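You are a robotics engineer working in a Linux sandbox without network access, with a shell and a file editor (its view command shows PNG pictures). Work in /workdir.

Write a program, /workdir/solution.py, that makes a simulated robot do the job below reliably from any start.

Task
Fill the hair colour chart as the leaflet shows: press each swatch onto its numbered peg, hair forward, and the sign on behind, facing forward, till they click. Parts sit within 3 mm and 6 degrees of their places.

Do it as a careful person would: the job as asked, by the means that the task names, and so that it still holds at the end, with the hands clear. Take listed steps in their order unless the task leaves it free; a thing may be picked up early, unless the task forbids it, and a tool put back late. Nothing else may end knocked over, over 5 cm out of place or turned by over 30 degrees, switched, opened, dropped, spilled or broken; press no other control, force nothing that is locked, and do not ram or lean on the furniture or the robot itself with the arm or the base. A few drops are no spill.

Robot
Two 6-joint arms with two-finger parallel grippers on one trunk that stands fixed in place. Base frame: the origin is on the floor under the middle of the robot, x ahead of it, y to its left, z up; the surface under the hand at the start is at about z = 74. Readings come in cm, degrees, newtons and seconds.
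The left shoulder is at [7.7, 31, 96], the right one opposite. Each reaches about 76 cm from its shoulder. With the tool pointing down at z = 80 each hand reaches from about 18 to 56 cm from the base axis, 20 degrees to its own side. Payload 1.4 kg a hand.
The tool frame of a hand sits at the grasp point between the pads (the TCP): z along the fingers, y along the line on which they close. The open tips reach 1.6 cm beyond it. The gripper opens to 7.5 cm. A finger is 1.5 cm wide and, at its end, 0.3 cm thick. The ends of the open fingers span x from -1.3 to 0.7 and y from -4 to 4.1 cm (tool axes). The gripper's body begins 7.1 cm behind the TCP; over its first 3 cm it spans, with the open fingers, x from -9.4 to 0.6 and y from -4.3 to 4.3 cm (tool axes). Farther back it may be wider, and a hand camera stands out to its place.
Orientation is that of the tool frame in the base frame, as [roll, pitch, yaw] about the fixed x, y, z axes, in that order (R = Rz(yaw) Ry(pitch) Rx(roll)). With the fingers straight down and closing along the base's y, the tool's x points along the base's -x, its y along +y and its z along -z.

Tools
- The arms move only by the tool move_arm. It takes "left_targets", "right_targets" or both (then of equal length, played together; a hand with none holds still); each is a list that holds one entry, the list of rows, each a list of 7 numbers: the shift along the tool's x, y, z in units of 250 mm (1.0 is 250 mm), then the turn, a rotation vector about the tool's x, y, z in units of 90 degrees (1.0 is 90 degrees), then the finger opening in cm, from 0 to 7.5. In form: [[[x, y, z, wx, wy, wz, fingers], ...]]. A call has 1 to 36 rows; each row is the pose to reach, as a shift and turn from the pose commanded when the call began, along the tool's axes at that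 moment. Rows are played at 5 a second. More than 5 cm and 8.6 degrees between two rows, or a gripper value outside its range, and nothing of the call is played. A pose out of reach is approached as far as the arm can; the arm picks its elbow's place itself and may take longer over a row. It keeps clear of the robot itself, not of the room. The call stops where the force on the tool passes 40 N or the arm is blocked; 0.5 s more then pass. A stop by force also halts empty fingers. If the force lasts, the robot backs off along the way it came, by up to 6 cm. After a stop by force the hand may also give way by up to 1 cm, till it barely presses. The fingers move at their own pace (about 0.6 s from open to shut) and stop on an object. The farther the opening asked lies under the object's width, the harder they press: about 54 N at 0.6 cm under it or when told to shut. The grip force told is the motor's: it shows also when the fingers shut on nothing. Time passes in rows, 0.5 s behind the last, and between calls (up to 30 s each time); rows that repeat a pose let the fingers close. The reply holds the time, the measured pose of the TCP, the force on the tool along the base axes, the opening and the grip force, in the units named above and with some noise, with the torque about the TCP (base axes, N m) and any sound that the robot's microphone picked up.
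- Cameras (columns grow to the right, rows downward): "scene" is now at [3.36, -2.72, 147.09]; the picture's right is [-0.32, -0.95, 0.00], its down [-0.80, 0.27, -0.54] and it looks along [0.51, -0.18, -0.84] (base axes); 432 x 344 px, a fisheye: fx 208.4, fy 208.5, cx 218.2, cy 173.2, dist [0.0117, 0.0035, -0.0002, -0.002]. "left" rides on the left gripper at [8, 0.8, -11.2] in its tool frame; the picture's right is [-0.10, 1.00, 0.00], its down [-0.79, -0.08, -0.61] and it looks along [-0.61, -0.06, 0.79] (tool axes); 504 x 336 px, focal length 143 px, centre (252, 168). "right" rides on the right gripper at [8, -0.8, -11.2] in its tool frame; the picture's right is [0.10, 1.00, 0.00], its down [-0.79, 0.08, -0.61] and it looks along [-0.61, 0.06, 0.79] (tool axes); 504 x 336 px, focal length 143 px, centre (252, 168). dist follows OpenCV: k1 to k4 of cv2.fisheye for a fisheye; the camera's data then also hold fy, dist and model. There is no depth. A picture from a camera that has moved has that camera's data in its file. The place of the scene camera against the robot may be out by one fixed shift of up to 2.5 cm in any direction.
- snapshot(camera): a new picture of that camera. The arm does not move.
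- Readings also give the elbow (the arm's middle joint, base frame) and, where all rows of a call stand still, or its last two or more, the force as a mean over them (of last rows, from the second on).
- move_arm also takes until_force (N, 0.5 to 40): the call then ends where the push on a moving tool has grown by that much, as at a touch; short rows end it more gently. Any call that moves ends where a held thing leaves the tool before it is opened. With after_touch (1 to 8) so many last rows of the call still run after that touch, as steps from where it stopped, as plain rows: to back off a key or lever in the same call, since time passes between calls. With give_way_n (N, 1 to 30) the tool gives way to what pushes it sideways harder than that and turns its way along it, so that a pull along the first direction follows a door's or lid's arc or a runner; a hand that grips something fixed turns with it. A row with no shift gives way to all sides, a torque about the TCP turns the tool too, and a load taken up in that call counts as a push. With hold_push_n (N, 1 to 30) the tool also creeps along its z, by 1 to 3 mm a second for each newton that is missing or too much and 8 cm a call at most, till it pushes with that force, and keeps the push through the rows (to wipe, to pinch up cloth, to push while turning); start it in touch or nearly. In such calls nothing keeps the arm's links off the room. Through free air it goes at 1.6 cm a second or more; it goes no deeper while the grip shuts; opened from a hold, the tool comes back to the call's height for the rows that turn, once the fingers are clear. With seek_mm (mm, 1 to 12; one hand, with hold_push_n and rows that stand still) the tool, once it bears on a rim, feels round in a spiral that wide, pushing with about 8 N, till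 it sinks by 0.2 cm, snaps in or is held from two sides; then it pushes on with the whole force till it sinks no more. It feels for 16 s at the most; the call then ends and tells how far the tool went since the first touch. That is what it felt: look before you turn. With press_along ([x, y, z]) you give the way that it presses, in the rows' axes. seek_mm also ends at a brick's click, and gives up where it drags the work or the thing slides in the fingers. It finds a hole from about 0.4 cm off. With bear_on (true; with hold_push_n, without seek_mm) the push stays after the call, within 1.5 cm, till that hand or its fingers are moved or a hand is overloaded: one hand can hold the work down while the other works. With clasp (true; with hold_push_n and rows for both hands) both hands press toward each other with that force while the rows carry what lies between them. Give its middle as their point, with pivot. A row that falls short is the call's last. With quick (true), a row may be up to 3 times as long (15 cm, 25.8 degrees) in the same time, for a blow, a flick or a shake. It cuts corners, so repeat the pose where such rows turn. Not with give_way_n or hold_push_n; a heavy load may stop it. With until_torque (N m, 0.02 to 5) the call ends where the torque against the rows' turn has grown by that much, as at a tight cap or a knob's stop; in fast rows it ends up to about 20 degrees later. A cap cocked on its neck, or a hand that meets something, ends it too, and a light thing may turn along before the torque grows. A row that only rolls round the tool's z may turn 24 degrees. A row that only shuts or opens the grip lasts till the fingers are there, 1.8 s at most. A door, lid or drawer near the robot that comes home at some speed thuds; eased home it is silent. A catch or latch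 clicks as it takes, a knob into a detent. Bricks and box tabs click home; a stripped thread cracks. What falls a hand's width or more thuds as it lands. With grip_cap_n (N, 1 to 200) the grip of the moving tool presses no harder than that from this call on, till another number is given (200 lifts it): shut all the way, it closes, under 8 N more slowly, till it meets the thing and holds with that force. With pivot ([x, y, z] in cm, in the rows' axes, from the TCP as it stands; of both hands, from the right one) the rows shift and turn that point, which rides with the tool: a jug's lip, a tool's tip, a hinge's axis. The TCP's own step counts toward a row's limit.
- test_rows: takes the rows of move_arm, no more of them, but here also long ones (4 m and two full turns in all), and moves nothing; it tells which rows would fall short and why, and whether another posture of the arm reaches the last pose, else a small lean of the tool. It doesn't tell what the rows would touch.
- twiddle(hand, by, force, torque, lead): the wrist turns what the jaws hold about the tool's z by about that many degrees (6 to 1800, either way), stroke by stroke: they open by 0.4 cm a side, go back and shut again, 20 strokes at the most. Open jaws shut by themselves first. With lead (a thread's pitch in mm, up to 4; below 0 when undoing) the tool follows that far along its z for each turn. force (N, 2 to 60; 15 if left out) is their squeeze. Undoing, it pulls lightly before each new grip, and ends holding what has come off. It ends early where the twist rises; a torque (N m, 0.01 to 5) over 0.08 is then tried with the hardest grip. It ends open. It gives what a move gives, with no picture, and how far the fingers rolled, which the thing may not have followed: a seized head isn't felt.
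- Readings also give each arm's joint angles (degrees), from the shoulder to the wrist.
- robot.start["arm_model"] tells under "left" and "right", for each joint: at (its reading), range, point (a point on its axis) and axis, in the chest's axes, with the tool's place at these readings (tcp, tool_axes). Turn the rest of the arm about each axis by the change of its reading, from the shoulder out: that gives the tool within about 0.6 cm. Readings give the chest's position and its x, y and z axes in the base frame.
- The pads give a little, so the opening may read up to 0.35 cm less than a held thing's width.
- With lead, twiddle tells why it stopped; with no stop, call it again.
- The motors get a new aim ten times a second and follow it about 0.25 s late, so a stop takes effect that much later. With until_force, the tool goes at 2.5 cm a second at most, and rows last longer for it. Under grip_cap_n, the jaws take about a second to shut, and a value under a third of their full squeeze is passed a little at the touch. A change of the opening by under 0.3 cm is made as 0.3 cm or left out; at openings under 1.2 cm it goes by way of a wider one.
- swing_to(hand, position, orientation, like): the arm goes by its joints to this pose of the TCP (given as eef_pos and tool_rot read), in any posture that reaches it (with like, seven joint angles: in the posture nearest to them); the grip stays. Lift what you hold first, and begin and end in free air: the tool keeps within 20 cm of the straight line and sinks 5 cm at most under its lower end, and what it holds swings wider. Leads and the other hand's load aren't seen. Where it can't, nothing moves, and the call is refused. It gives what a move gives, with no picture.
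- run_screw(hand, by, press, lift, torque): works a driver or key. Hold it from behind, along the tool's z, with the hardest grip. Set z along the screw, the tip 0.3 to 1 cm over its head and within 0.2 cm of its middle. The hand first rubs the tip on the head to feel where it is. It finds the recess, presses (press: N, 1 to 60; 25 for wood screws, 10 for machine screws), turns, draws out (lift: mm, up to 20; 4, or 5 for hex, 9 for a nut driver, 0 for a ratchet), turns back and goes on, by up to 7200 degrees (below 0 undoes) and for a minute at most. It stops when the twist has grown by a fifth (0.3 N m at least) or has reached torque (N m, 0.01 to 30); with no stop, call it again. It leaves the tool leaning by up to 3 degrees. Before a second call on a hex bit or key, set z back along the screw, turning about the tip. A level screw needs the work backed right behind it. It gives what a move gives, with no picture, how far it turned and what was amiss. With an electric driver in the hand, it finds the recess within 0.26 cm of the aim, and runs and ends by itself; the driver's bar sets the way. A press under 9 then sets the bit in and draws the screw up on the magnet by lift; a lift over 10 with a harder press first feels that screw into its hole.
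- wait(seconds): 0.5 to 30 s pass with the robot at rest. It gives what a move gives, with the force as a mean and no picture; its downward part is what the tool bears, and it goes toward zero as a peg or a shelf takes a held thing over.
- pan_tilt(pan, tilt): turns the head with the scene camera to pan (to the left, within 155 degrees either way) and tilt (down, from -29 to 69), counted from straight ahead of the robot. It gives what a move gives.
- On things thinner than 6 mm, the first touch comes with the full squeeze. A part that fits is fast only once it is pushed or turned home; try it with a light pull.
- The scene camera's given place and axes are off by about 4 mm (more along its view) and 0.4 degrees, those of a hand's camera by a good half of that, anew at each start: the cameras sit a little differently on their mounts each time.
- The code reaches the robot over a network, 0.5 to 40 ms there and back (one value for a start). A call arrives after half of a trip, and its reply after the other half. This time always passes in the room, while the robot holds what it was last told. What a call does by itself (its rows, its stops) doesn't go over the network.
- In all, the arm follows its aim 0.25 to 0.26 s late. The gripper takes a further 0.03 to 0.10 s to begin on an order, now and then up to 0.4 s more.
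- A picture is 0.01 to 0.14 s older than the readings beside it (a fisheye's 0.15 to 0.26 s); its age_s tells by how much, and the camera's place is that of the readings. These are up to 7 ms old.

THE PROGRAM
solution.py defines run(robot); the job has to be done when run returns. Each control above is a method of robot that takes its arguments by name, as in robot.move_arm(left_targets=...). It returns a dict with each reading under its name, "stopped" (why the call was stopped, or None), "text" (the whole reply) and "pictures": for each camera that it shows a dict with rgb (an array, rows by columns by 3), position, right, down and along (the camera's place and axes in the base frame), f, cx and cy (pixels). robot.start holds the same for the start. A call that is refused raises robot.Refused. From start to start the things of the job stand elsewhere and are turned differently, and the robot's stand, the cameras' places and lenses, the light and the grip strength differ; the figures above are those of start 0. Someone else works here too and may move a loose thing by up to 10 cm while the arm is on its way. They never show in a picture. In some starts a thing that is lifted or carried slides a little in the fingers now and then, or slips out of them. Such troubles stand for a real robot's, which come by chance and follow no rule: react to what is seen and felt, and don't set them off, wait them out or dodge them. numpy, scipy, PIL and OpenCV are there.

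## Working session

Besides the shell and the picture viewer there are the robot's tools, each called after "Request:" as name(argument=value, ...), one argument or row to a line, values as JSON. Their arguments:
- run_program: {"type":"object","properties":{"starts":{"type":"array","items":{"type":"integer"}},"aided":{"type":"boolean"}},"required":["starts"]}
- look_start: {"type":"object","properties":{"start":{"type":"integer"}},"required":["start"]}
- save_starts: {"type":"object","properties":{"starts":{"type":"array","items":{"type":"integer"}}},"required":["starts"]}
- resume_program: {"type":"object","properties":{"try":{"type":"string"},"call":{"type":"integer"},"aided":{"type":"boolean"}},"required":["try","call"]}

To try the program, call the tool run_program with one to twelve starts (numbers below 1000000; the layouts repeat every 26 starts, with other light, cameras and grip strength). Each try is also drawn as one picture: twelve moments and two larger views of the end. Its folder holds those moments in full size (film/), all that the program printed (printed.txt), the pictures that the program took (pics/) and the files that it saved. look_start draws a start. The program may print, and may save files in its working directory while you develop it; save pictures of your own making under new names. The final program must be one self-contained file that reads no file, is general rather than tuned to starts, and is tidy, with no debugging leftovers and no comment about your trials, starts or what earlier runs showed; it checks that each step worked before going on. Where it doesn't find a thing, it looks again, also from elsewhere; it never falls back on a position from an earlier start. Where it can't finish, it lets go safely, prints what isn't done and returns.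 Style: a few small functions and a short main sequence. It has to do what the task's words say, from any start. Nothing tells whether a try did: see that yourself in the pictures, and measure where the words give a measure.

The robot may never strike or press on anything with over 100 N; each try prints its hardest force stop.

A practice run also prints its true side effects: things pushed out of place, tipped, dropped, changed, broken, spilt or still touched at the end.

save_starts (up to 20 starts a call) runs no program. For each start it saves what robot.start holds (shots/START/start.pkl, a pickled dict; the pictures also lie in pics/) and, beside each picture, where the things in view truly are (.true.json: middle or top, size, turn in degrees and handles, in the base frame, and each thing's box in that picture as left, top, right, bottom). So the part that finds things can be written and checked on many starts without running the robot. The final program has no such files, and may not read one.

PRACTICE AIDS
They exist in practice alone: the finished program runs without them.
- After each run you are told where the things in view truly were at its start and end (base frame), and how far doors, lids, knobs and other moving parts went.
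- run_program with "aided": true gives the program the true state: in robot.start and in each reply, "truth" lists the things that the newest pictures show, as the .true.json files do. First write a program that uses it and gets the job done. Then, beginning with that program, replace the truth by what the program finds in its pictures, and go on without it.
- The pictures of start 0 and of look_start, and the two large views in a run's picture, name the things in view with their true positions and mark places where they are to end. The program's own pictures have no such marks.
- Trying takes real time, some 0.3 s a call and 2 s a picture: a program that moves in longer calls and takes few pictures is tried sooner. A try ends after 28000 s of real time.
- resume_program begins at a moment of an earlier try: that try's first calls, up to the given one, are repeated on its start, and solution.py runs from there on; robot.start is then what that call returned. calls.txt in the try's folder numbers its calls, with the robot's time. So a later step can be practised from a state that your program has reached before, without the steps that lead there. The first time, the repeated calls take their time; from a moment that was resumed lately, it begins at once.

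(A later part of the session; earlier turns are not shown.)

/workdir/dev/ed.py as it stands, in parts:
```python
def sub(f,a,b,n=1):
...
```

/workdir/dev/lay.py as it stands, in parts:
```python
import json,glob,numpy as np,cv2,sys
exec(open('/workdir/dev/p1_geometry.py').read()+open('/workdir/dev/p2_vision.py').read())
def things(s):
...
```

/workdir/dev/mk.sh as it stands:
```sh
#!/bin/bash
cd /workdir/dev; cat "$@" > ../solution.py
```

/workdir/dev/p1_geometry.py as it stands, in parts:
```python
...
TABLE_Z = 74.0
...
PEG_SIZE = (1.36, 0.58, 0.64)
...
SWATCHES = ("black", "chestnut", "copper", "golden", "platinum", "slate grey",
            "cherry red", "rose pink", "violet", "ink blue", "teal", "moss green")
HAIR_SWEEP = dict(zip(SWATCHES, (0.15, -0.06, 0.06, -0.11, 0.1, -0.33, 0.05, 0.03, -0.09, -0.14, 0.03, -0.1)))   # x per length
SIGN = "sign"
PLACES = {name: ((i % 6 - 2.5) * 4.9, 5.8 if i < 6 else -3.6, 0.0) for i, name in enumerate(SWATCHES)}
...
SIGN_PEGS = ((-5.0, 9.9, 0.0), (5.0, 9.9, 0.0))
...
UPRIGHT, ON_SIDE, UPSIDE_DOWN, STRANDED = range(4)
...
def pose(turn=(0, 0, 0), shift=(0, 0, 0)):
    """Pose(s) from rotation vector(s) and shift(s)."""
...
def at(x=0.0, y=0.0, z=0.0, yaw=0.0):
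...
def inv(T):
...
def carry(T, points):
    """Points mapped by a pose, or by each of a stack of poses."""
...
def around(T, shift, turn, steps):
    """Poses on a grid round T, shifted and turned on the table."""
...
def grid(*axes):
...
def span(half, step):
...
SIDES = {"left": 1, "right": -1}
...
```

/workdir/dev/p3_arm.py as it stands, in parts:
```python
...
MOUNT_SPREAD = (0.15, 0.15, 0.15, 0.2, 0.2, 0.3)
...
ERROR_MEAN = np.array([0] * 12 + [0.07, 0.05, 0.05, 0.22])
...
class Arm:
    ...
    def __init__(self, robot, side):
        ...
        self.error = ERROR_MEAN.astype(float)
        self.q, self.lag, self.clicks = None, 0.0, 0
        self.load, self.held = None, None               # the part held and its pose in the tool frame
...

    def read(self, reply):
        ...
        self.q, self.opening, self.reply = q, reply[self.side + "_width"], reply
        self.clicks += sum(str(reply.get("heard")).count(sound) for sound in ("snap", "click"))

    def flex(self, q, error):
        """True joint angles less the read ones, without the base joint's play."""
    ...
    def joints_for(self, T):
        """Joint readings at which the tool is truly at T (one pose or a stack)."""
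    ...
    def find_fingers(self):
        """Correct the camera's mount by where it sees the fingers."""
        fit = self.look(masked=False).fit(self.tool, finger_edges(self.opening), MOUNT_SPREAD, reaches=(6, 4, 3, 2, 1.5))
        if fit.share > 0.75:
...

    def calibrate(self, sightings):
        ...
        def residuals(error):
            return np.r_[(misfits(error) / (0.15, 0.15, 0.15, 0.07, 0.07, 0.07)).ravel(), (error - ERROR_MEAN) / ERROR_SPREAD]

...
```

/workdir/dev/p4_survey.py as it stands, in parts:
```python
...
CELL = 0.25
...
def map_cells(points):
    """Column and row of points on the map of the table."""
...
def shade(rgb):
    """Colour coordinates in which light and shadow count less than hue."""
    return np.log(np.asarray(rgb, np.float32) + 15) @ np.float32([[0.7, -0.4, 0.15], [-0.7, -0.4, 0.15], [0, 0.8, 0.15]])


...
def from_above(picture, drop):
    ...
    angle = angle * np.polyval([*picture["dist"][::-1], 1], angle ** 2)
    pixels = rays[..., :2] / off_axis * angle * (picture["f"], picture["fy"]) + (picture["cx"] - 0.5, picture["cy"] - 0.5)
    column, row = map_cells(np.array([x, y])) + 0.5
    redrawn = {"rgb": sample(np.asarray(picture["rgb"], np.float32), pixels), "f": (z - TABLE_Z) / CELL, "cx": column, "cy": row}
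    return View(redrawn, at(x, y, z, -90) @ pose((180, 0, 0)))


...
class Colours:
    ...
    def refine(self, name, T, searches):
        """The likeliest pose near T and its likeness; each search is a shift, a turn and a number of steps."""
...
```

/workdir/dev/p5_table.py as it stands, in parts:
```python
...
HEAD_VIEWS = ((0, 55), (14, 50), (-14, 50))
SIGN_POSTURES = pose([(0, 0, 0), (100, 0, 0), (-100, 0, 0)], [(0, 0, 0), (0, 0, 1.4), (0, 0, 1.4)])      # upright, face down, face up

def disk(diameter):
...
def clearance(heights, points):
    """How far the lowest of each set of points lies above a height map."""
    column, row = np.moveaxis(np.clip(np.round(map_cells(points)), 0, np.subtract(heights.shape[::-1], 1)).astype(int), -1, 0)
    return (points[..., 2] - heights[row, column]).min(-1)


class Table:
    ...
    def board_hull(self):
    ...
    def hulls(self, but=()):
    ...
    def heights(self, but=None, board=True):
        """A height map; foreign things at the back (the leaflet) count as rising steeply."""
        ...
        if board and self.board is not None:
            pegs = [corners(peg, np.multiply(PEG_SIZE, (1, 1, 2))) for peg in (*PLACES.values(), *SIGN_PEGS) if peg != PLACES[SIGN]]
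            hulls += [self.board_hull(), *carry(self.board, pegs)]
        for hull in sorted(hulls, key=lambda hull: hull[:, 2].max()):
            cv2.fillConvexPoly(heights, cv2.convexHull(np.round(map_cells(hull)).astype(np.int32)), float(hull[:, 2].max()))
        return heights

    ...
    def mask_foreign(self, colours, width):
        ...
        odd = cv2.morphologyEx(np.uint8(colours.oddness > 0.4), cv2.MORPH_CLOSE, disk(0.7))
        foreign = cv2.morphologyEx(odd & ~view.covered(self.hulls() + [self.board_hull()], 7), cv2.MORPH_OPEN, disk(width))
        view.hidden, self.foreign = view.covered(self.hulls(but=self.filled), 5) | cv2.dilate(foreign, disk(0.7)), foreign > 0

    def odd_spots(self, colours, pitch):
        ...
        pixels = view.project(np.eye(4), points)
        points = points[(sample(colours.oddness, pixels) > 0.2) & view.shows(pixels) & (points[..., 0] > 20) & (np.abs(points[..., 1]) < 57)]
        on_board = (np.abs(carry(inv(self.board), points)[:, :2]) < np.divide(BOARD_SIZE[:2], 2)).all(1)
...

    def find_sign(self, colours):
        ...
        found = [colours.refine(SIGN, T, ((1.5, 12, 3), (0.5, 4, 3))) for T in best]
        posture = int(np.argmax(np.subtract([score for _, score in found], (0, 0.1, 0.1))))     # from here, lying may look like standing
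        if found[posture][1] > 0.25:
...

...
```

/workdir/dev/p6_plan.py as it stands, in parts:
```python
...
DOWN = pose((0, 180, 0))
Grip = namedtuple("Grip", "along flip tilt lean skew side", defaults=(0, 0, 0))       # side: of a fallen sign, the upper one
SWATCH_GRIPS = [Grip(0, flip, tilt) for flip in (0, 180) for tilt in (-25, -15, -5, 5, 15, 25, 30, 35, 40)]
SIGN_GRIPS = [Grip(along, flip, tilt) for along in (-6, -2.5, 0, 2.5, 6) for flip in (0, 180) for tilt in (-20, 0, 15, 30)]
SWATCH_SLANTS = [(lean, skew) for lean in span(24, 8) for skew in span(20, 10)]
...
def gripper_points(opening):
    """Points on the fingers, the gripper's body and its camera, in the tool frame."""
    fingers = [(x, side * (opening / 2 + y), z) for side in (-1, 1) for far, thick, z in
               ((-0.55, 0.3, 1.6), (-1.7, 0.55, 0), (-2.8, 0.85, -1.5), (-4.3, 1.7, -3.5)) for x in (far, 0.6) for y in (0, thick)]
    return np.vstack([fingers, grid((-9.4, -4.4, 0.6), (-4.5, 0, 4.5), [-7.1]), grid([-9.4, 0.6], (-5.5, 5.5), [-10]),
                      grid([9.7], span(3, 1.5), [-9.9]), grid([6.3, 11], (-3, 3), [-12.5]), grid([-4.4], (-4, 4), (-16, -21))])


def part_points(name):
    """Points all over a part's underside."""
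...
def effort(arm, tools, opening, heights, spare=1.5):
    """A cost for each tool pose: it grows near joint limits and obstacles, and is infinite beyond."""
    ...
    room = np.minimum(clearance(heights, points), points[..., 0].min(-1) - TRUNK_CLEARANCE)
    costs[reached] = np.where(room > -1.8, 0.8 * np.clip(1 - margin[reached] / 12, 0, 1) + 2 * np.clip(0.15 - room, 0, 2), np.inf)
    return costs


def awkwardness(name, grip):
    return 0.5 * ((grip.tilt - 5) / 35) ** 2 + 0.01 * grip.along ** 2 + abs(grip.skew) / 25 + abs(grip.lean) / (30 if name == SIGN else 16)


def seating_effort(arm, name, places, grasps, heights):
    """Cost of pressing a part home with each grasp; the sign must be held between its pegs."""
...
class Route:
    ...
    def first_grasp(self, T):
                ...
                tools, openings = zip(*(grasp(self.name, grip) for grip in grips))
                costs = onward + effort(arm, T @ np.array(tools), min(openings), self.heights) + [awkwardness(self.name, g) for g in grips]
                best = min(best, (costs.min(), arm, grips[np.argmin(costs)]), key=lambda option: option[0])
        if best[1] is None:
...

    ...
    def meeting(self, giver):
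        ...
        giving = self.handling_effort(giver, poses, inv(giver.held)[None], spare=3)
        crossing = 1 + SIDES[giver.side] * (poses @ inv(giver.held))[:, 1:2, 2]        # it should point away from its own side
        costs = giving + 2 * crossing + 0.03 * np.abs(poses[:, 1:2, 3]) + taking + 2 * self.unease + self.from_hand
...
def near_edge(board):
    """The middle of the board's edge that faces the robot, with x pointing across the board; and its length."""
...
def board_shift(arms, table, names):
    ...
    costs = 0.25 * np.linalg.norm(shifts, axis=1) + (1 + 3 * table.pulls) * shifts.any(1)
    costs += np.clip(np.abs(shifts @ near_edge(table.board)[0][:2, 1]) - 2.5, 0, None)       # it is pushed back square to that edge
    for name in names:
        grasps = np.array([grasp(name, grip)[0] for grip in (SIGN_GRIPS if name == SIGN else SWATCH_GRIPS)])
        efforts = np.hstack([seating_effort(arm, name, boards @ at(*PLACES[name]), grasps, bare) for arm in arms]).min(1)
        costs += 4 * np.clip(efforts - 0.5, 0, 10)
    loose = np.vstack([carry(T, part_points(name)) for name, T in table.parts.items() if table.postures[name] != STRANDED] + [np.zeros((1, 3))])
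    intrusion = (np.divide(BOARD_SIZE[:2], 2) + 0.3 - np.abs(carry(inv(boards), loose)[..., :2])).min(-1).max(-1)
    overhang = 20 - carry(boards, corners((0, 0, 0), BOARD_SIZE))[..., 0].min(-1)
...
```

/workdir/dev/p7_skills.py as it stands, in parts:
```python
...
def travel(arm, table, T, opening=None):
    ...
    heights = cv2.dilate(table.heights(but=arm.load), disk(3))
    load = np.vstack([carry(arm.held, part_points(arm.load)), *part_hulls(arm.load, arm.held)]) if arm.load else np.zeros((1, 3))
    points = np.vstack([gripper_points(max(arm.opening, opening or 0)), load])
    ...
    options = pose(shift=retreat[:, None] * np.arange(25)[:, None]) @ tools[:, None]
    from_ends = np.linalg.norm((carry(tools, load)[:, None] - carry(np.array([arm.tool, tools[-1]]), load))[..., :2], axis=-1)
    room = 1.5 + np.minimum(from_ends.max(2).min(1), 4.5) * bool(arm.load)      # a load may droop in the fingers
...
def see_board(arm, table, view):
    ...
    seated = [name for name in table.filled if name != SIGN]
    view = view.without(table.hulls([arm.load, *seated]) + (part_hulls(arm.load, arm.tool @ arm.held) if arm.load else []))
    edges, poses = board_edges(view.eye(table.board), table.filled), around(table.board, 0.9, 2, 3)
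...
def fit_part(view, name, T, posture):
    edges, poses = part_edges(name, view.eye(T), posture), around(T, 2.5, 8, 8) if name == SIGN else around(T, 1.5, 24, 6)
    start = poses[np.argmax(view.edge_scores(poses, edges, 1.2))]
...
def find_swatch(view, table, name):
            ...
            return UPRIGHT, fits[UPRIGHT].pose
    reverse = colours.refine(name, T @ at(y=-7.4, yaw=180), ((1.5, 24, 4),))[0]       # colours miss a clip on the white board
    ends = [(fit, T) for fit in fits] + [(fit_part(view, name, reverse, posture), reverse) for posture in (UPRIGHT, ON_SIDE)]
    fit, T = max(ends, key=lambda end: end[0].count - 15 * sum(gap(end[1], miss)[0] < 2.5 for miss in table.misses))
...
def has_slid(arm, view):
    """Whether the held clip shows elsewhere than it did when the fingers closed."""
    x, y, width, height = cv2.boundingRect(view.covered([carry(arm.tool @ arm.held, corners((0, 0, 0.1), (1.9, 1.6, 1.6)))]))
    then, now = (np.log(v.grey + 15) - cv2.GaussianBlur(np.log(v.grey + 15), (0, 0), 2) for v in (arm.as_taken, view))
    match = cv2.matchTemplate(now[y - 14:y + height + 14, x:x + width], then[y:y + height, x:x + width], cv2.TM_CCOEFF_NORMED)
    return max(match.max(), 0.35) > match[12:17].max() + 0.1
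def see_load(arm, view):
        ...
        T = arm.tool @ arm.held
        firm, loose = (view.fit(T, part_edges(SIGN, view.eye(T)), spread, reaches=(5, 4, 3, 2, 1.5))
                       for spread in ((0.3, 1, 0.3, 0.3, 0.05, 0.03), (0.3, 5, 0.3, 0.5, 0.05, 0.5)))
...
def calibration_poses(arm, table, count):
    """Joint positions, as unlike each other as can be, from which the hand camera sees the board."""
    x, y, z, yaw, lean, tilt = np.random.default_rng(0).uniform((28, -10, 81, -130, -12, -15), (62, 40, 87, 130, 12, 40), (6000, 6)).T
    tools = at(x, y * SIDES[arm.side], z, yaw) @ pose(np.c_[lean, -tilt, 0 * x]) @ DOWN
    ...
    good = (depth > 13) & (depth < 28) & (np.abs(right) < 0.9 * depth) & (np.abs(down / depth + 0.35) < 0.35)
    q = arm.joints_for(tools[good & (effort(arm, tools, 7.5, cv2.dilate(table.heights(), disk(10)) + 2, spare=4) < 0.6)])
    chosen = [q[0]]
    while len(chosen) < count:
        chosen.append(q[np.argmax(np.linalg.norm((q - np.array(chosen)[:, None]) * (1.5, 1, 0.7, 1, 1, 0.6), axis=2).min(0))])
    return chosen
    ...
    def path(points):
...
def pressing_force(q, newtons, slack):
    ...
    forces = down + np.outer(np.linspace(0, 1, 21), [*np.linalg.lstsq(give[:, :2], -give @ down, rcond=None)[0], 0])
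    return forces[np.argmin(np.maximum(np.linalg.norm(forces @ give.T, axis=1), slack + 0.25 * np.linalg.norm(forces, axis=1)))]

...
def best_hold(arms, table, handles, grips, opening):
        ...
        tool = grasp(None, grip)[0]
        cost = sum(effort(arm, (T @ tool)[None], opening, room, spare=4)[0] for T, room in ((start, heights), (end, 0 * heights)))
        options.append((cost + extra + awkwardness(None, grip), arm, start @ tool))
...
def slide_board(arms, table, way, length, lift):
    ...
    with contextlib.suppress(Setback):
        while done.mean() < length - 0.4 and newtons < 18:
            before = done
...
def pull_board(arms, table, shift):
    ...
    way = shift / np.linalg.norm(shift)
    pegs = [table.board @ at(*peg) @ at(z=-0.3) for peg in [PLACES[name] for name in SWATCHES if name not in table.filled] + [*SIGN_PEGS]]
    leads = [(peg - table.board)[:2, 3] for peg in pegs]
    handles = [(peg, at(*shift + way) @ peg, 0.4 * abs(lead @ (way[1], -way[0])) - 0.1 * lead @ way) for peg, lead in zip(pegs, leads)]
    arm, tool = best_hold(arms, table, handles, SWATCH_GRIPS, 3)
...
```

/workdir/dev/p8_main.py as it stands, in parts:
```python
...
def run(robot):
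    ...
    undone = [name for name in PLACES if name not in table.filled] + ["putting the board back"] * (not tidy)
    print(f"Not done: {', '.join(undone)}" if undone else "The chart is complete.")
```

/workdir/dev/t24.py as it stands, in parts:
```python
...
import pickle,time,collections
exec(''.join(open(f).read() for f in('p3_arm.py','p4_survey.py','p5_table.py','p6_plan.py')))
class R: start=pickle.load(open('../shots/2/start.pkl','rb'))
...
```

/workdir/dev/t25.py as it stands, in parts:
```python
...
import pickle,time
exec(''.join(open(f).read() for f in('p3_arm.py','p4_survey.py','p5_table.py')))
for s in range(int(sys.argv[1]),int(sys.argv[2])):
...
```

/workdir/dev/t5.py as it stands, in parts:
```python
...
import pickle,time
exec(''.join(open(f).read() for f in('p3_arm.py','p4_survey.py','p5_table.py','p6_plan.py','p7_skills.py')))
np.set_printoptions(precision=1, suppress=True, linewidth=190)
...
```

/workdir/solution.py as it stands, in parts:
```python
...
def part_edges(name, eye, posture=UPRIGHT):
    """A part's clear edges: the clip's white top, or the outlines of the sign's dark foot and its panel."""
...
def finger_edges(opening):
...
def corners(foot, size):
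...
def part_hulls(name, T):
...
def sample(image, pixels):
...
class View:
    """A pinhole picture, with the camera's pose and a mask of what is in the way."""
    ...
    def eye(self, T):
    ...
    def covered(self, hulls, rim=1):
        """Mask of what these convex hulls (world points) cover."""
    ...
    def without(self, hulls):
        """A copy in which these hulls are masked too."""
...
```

```bash
cd /workdir/dev; cat p[1-8]_*.py > /tmp/before.py; cat > /tmp/e.py <<'EOF'
import sys; sys.path.insert(0,'/workdir/dev')
from ed import *
def brk(f, a, b, indent):
    sub(f, a + ' ' + b, a + '\n' + ' ' * indent + b)
sub('p1_geometry.py', 'HAIR_SWEEP = dict(zip(SWATCHES, (0.15, -0.06, 0.06, -0.11, 0.1, -0.33, 0.05, 0.03, -0.09, -0.14, 0.03, -0.1)))   # x per length',
 '# How far each lock of hair bends to the side, per length.\nHAIR_SWEEP = dict(zip(SWATCHES, (0.15, -0.06, 0.06, -0.11, 0.1, -0.33, 0.05, 0.03, -0.09, -0.14, 0.03, -0.1)))')
brk('p3_arm.py', 'finger_edges(self.opening), MOUNT_SPREAD,', 'reaches=', 42)
brk('p3_arm.py', '0.07, 0.07)).ravel(),', '(error - ERROR_MEAN)', 25)
sub('p4_survey.py', '''    return np.log(np.asarray(rgb, np.float32) + 15) @ np.float32([[0.7, -0.4, 0.15], [-0.7, -0.4, 0.15], [0, 0.8, 0.15]])''',
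'''    mixing = np.float32([[0.7, -0.4, 0.15], [-0.7, -0.4, 0.15], [0, 0.8, 0.15]])
    return np.log(np.asarray(rgb, np.float32) + 15) @ mixing''')
sub('p4_survey.py', '''    pixels = rays[..., :2] / off_axis * angle * (picture["f"], picture["fy"]) + (picture["cx"] - 0.5, picture["cy"] - 0.5)''',
'''    centre = picture["cx"] - 0.5, picture["cy"] - 0.5
    pixels = rays[..., :2] / off_axis * angle * (picture["f"], picture["fy"]) + centre''')
sub('p4_survey.py', '''    redrawn = {"rgb": sample(np.asarray(picture["rgb"], np.float32), pixels), "f": (z - TABLE_Z) / CELL, "cx": column, "cy": row}
    return View(redrawn, at''', '''    rgb = sample(np.asarray(picture["rgb"], np.float32), pixels)
    return View({"rgb": rgb, "f": (z - TABLE_Z) / CELL, "cx": column, "cy": row}, at''')
sub('p5_table.py', '''SIGN_POSTURES = pose([(0, 0, 0), (100, 0, 0), (-100, 0, 0)], [(0, 0, 0), (0, 0, 1.4), (0, 0, 1.4)])      # upright, face down, face up''',
'''# The sign stands upright, lies face down or lies face up.
SIGN_POSTURES = pose([(0, 0, 0), (100, 0, 0), (-100, 0, 0)], [(0, 0, 0), (0, 0, 1.4), (0, 0, 1.4)])''')
sub('p5_table.py', '''    column, row = np.moveaxis(np.clip(np.round(map_cells(points)), 0, np.subtract(heights.shape[::-1], 1)).astype(int), -1, 0)''',
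'''    cells = np.clip(np.round(map_cells(points)), 0, np.subtract(heights.shape[::-1], 1))
    column, row = np.moveaxis(cells.astype(int), -1, 0)''')
brk('p5_table.py', 'np.multiply(PEG_SIZE, (1, 1, 2)))', 'for peg in', 20)
sub('p5_table.py', '''            cv2.fillConvexPoly(heights, cv2.convexHull(np.round(map_cells(hull)).astype(np.int32)), float(hull[:, 2].max()))''',
'''            outline = cv2.convexHull(np.round(map_cells(hull)).astype(np.int32))
            cv2.fillConvexPoly(heights, outline, float(hull[:, 2].max()))''')
sub('p5_table.py', '''        foreign = cv2.morphologyEx(odd & ~view.covered(self.hulls() + [self.board_hull()], 7), cv2.MORPH_OPEN, disk(width))
        view.hidden, self.foreign = view.covered(self.hulls(but=self.filled), 5) | cv2.dilate(foreign, disk(0.7)), foreign > 0''',
'''        known = view.covered(self.hulls() + [self.board_hull()], 7)
        foreign = cv2.morphologyEx(odd & ~known, cv2.MORPH_OPEN, disk(width))
        view.hidden = view.covered(self.hulls(but=self.filled), 5) | cv2.dilate(foreign, disk(0.7))
        self.foreign = foreign > 0''')
sub('p5_table.py', '''        points = points[(sample(colours.oddness, pixels) > 0.2) & view.shows(pixels) & (points[..., 0] > 20) & (np.abs(points[..., 1]) < 57)]''',
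'''        on_table = (points[..., 0] > 20) & (np.abs(points[..., 1]) < 57)
        points = points[(sample(colours.oddness, pixels) > 0.2) & view.shows(pixels) & on_table]''')
sub('p5_table.py', '''        posture = int(np.argmax(np.subtract([score for _, score in found], (0, 0.1, 0.1))))     # from here, lying may look like standing''',
'''        posture = int(np.argmax(np.subtract([score for _, score in found], (0, 0.1, 0.1))))     # in doubt, it stands''')
sub('p6_plan.py', '''Grip = namedtuple("Grip", "along flip tilt lean skew side", defaults=(0, 0, 0))       # side: of a fallen sign, the upper one''',
'''Grip = namedtuple("Grip", "along flip tilt lean skew side", defaults=(0, 0, 0))      # side: a fallen sign's upper one''')
brk('p6_plan.py', 'SIGN_GRIPS = [Grip(along, flip, tilt)', 'for along', 14)
sub('p6_plan.py', '''    fingers = [(x, side * (opening / 2 + y), z) for side in (-1, 1) for far, thick, z in
               ((-0.55, 0.3, 1.6), (-1.7, 0.55, 0), (-2.8, 0.85, -1.5), (-4.3, 1.7, -3.5)) for x in (far, 0.6) for y in (0, thick)]
    return np.vstack([fingers, grid((-9.4, -4.4, 0.6), (-4.5, 0, 4.5), [-7.1]), grid([-9.4, 0.6], (-5.5, 5.5), [-10]),
                      grid([9.7], span(3, 1.5), [-9.9]), grid([6.3, 11], (-3, 3), [-12.5]), grid([-4.4], (-4, 4), (-16, -21))])''',
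'''    sections = (-0.55, 0.3, 1.6), (-1.7, 0.55, 0), (-2.8, 0.85, -1.5), (-4.3, 1.7, -3.5)
    fingers = [(x, side * (opening / 2 + y), z)
               for side in (-1, 1) for far, thick, z in sections for x in (far, 0.6) for y in (0, thick)]
    body = grid((-9.4, -4.4, 0.6), (-4.5, 0, 4.5), [-7.1]), grid([-9.4, 0.6], (-5.5, 5.5), [-10])
    camera = grid([9.7], span(3, 1.5), [-9.9]), grid([6.3, 11], (-3, 3), [-12.5])
    return np.vstack([fingers, *body, *camera, grid([-4.4], (-4, 4), (-16, -21))])''')
sub('p6_plan.py', '''    costs[reached] = np.where(room > -1.8, 0.8 * np.clip(1 - margin[reached] / 12, 0, 1) + 2 * np.clip(0.15 - room, 0, 2), np.inf)''',
'''    tightness = 0.8 * np.clip(1 - margin[reached] / 12, 0, 1) + 2 * np.clip(0.15 - room, 0, 2)
    costs[reached] = np.where(room > -1.8, tightness, np.inf)''')
sub('p6_plan.py', '''    return 0.5 * ((grip.tilt - 5) / 35) ** 2 + 0.01 * grip.along ** 2 + abs(grip.skew) / 25 + abs(grip.lean) / (30 if name == SIGN else 16)''',
'''    slant = abs(grip.skew) / 25 + abs(grip.lean) / (30 if name == SIGN else 16)
    return 0.5 * ((grip.tilt - 5) / 35) ** 2 + 0.01 * grip.along ** 2 + slant''')
sub('p6_plan.py', '''                costs = onward + effort(arm, T @ np.array(tools), min(openings), self.heights) + [awkwardness(self.name, g) for g in grips]''',
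'''                costs = onward + effort(arm, T @ np.array(tools), min(openings), self.heights)
                costs += [awkwardness(self.name, slanted) for slanted in grips]''')
sub('p6_plan.py', '''        crossing = 1 + SIDES[giver.side] * (poses @ inv(giver.held))[:, 1:2, 2]        # it should point away from its own side''',
'''        crossing = 1 + SIDES[giver.side] * (poses @ inv(giver.held))[:, 1:2, 2]     # best pointing to the other side''')
sub('p6_plan.py', '''    costs += np.clip(np.abs(shifts @ near_edge(table.board)[0][:2, 1]) - 2.5, 0, None)       # it is pushed back square to that edge''',
'''    sideways = shifts @ near_edge(table.board)[0][:2, 1]        # the part that pushing on that edge will not undo
    costs += np.clip(np.abs(sideways) - 2.5, 0, None)''')
sub('p6_plan.py', '''        efforts = np.hstack([seating_effort(arm, name, boards @ at(*PLACES[name]), grasps, bare) for arm in arms]).min(1)
        costs += 4 * np.clip(efforts - 0.5, 0, 10)
    loose = np.vstack([carry(T, part_points(name)) for name, T in table.parts.items() if table.postures[name] != STRANDED] + [np.zeros((1, 3))])''',
'''        efforts = np.hstack([seating_effort(arm, name, boards @ at(*PLACES[name]), grasps, bare) for arm in arms])
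        costs += 4 * np.clip(efforts.min(1) - 0.5, 0, 10)
    loose = np.vstack([np.zeros(3)] + [carry(T, part_points(name))
                                       for name, T in table.parts.items() if table.postures[name] != STRANDED])''')
sub('p7_skills.py', '''    load = np.vstack([carry(arm.held, part_points(arm.load)), *part_hulls(arm.load, arm.held)]) if arm.load else np.zeros((1, 3))''',
'''    load = np.zeros((1, 3))
    if arm.load:
        load = np.vstack([carry(arm.held, part_points(arm.load)), *part_hulls(arm.load, arm.held)])''')
sub('p7_skills.py', '''    from_ends = np.linalg.norm((carry(tools, load)[:, None] - carry(np.array([arm.tool, tools[-1]]), load))[..., :2], axis=-1)''',
'''    ends = carry(np.array([arm.tool, tools[-1]]), load)
    from_ends = np.linalg.norm((carry(tools, load)[:, None] - ends)[..., :2], axis=-1)''')
sub('p7_skills.py', '''    view = view.without(table.hulls([arm.load, *seated]) + (part_hulls(arm.load, arm.tool @ arm.held) if arm.load else []))''',
'''    load = part_hulls(arm.load, arm.tool @ arm.held) if arm.load else []
    view = view.without(table.hulls([arm.load, *seated]) + load)''')
sub('p7_skills.py', '''    edges, poses = part_edges(name, view.eye(T), posture), around(T, 2.5, 8, 8) if name == SIGN else around(T, 1.5, 24, 6)''',
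'''    edges = part_edges(name, view.eye(T), posture)
    poses = around(T, 2.5, 8, 8) if name == SIGN else around(T, 1.5, 24, 6)''')
sub('p7_skills.py', '''    reverse = colours.refine(name, T @ at(y=-7.4, yaw=180), ((1.5, 24, 4),))[0]       # colours miss a clip on the white board
    ends = [(fit, T) for fit in fits] + [(fit_part(view, name, reverse, posture), reverse) for posture in (UPRIGHT, ON_SIDE)]''',
'''    # By its colour a clip does not stand out from the white board, so it may be at the hair's other end.
    reverse = colours.refine(name, T @ at(y=-7.4, yaw=180), ((1.5, 24, 4),))[0]
    ends = [(fit, T) for fit in fits]
    ends += [(fit_part(view, name, reverse, posture), reverse) for posture in (UPRIGHT, ON_SIDE)]''')
sub('p7_skills.py', '''    x, y, width, height = cv2.boundingRect(view.covered([carry(arm.tool @ arm.held, corners((0, 0, 0.1), (1.9, 1.6, 1.6)))]))''',
'''    clip = carry(arm.tool @ arm.held, corners((0, 0, 0.1), (1.9, 1.6, 1.6)))
    x, y, width, height = cv2.boundingRect(view.covered([clip]))''')
brk('p7_skills.py', 'then[y:y + height, x:x + width],', 'cv2.TM_CCOEFF', 30)
sub('p7_skills.py', '''    x, y, z, yaw, lean, tilt = np.random.default_rng(0).uniform((28, -10, 81, -130, -12, -15), (62, 40, 87, 130, 12, 40), (6000, 6)).T''',
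'''    low, high = (28, -10, 81, -130, -12, -15), (62, 40, 87, 130, 12, 40)
    x, y, z, yaw, lean, tilt = np.random.default_rng(0).uniform(low, high, (6000, 6)).T''')
sub('p7_skills.py', '''    q = arm.joints_for(tools[good & (effort(arm, tools, 7.5, cv2.dilate(table.heights(), disk(10)) + 2, spare=4) < 0.6)])''',
'''    good &= effort(arm, tools, 7.5, cv2.dilate(table.heights(), disk(10)) + 2, spare=4) < 0.6
    q = arm.joints_for(tools[good])''')
sub('p7_skills.py', '''        chosen.append(q[np.argmax(np.linalg.norm((q - np.array(chosen)[:, None]) * (1.5, 1, 0.7, 1, 1, 0.6), axis=2).min(0))])''',
'''        distances = np.linalg.norm((q - np.array(chosen)[:, None]) * (1.5, 1, 0.7, 1, 1, 0.6), axis=2)
        chosen.append(q[np.argmax(distances.min(0))])''')
sub('p7_skills.py', '''    return forces[np.argmin(np.maximum(np.linalg.norm(forces @ give.T, axis=1), slack + 0.25 * np.linalg.norm(forces, axis=1)))]''',
'''    leads, allowed = np.linalg.norm(forces @ give.T, axis=1), slack + 0.25 * np.linalg.norm(forces, axis=1)
    return forces[np.argmin(np.maximum(leads, allowed))]''')
brk('p7_skills.py', 'opening, room, spare=4)[0]', 'for T, room in', 19)
sub('p7_skills.py', '''    pegs = [table.board @ at(*peg) @ at(z=-0.3) for peg in [PLACES[name] for name in SWATCHES if name not in table.filled] + [*SIGN_PEGS]]''',
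'''    free = [PLACES[name] for name in SWATCHES if name not in table.filled] + [*SIGN_PEGS]
    pegs = [table.board @ at(*peg) @ at(z=-0.3) for peg in free]''')
brk('p7_skills.py', '- 0.1 * lead @ way)', 'for peg, lead', 15)
# a part heard to come off
sub('p3_arm.py', 'self.q, self.lag, self.clicks = None, 0.0, 0', 'self.q, self.lag, self.clicks, self.pops = None, 0.0, 0, 0')
sub('p3_arm.py', '''for sound in ("snap", "click"))
''', '''for sound in ("snap", "click"))
        self.pops += str(reply.get("heard")).count("pop")       # a seated part has come off its peg
''')
sub('p7_skills.py', 'and newtons < 18:', 'and newtons < 18 and not any(arm.pops for arm in arms):')
sub('p8_main.py', '''    print(f"Not done''', '''    undone += ["a part that was heard to come loose"] * any(arm.pops for arm in arms)
    print(f"Not done''')
EOF
python3 /tmp/e.py; awk 'length>120 {print FILENAME":"FNR": "length}' p[1-8]_*.py; ./mk.sh p[1-8]_*.py; python3 -c "
import sys; sys.path.insert(0,'/workdir'); import solution"; wc -l ../solution.py; rm -rf ../__pycache__
```

```text
1564 ../solution.py
```

```bash
cd /workdir/dev; mkdir -p bak4; cp p[1-8]_*.py bak4/; cat > chk.py <<'EOF'
"""check end truth pasted in run folder"""
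import sys,os
print(os.listdir('/workdir/runs/036_start0'))
EOF
python3 chk.py
```

```text
['film', 'calls.txt', 'views.pkl', 'solution.py', 'trace.txt', 'printed.txt', 'pics', 'log.pkl', 'film.png']
```

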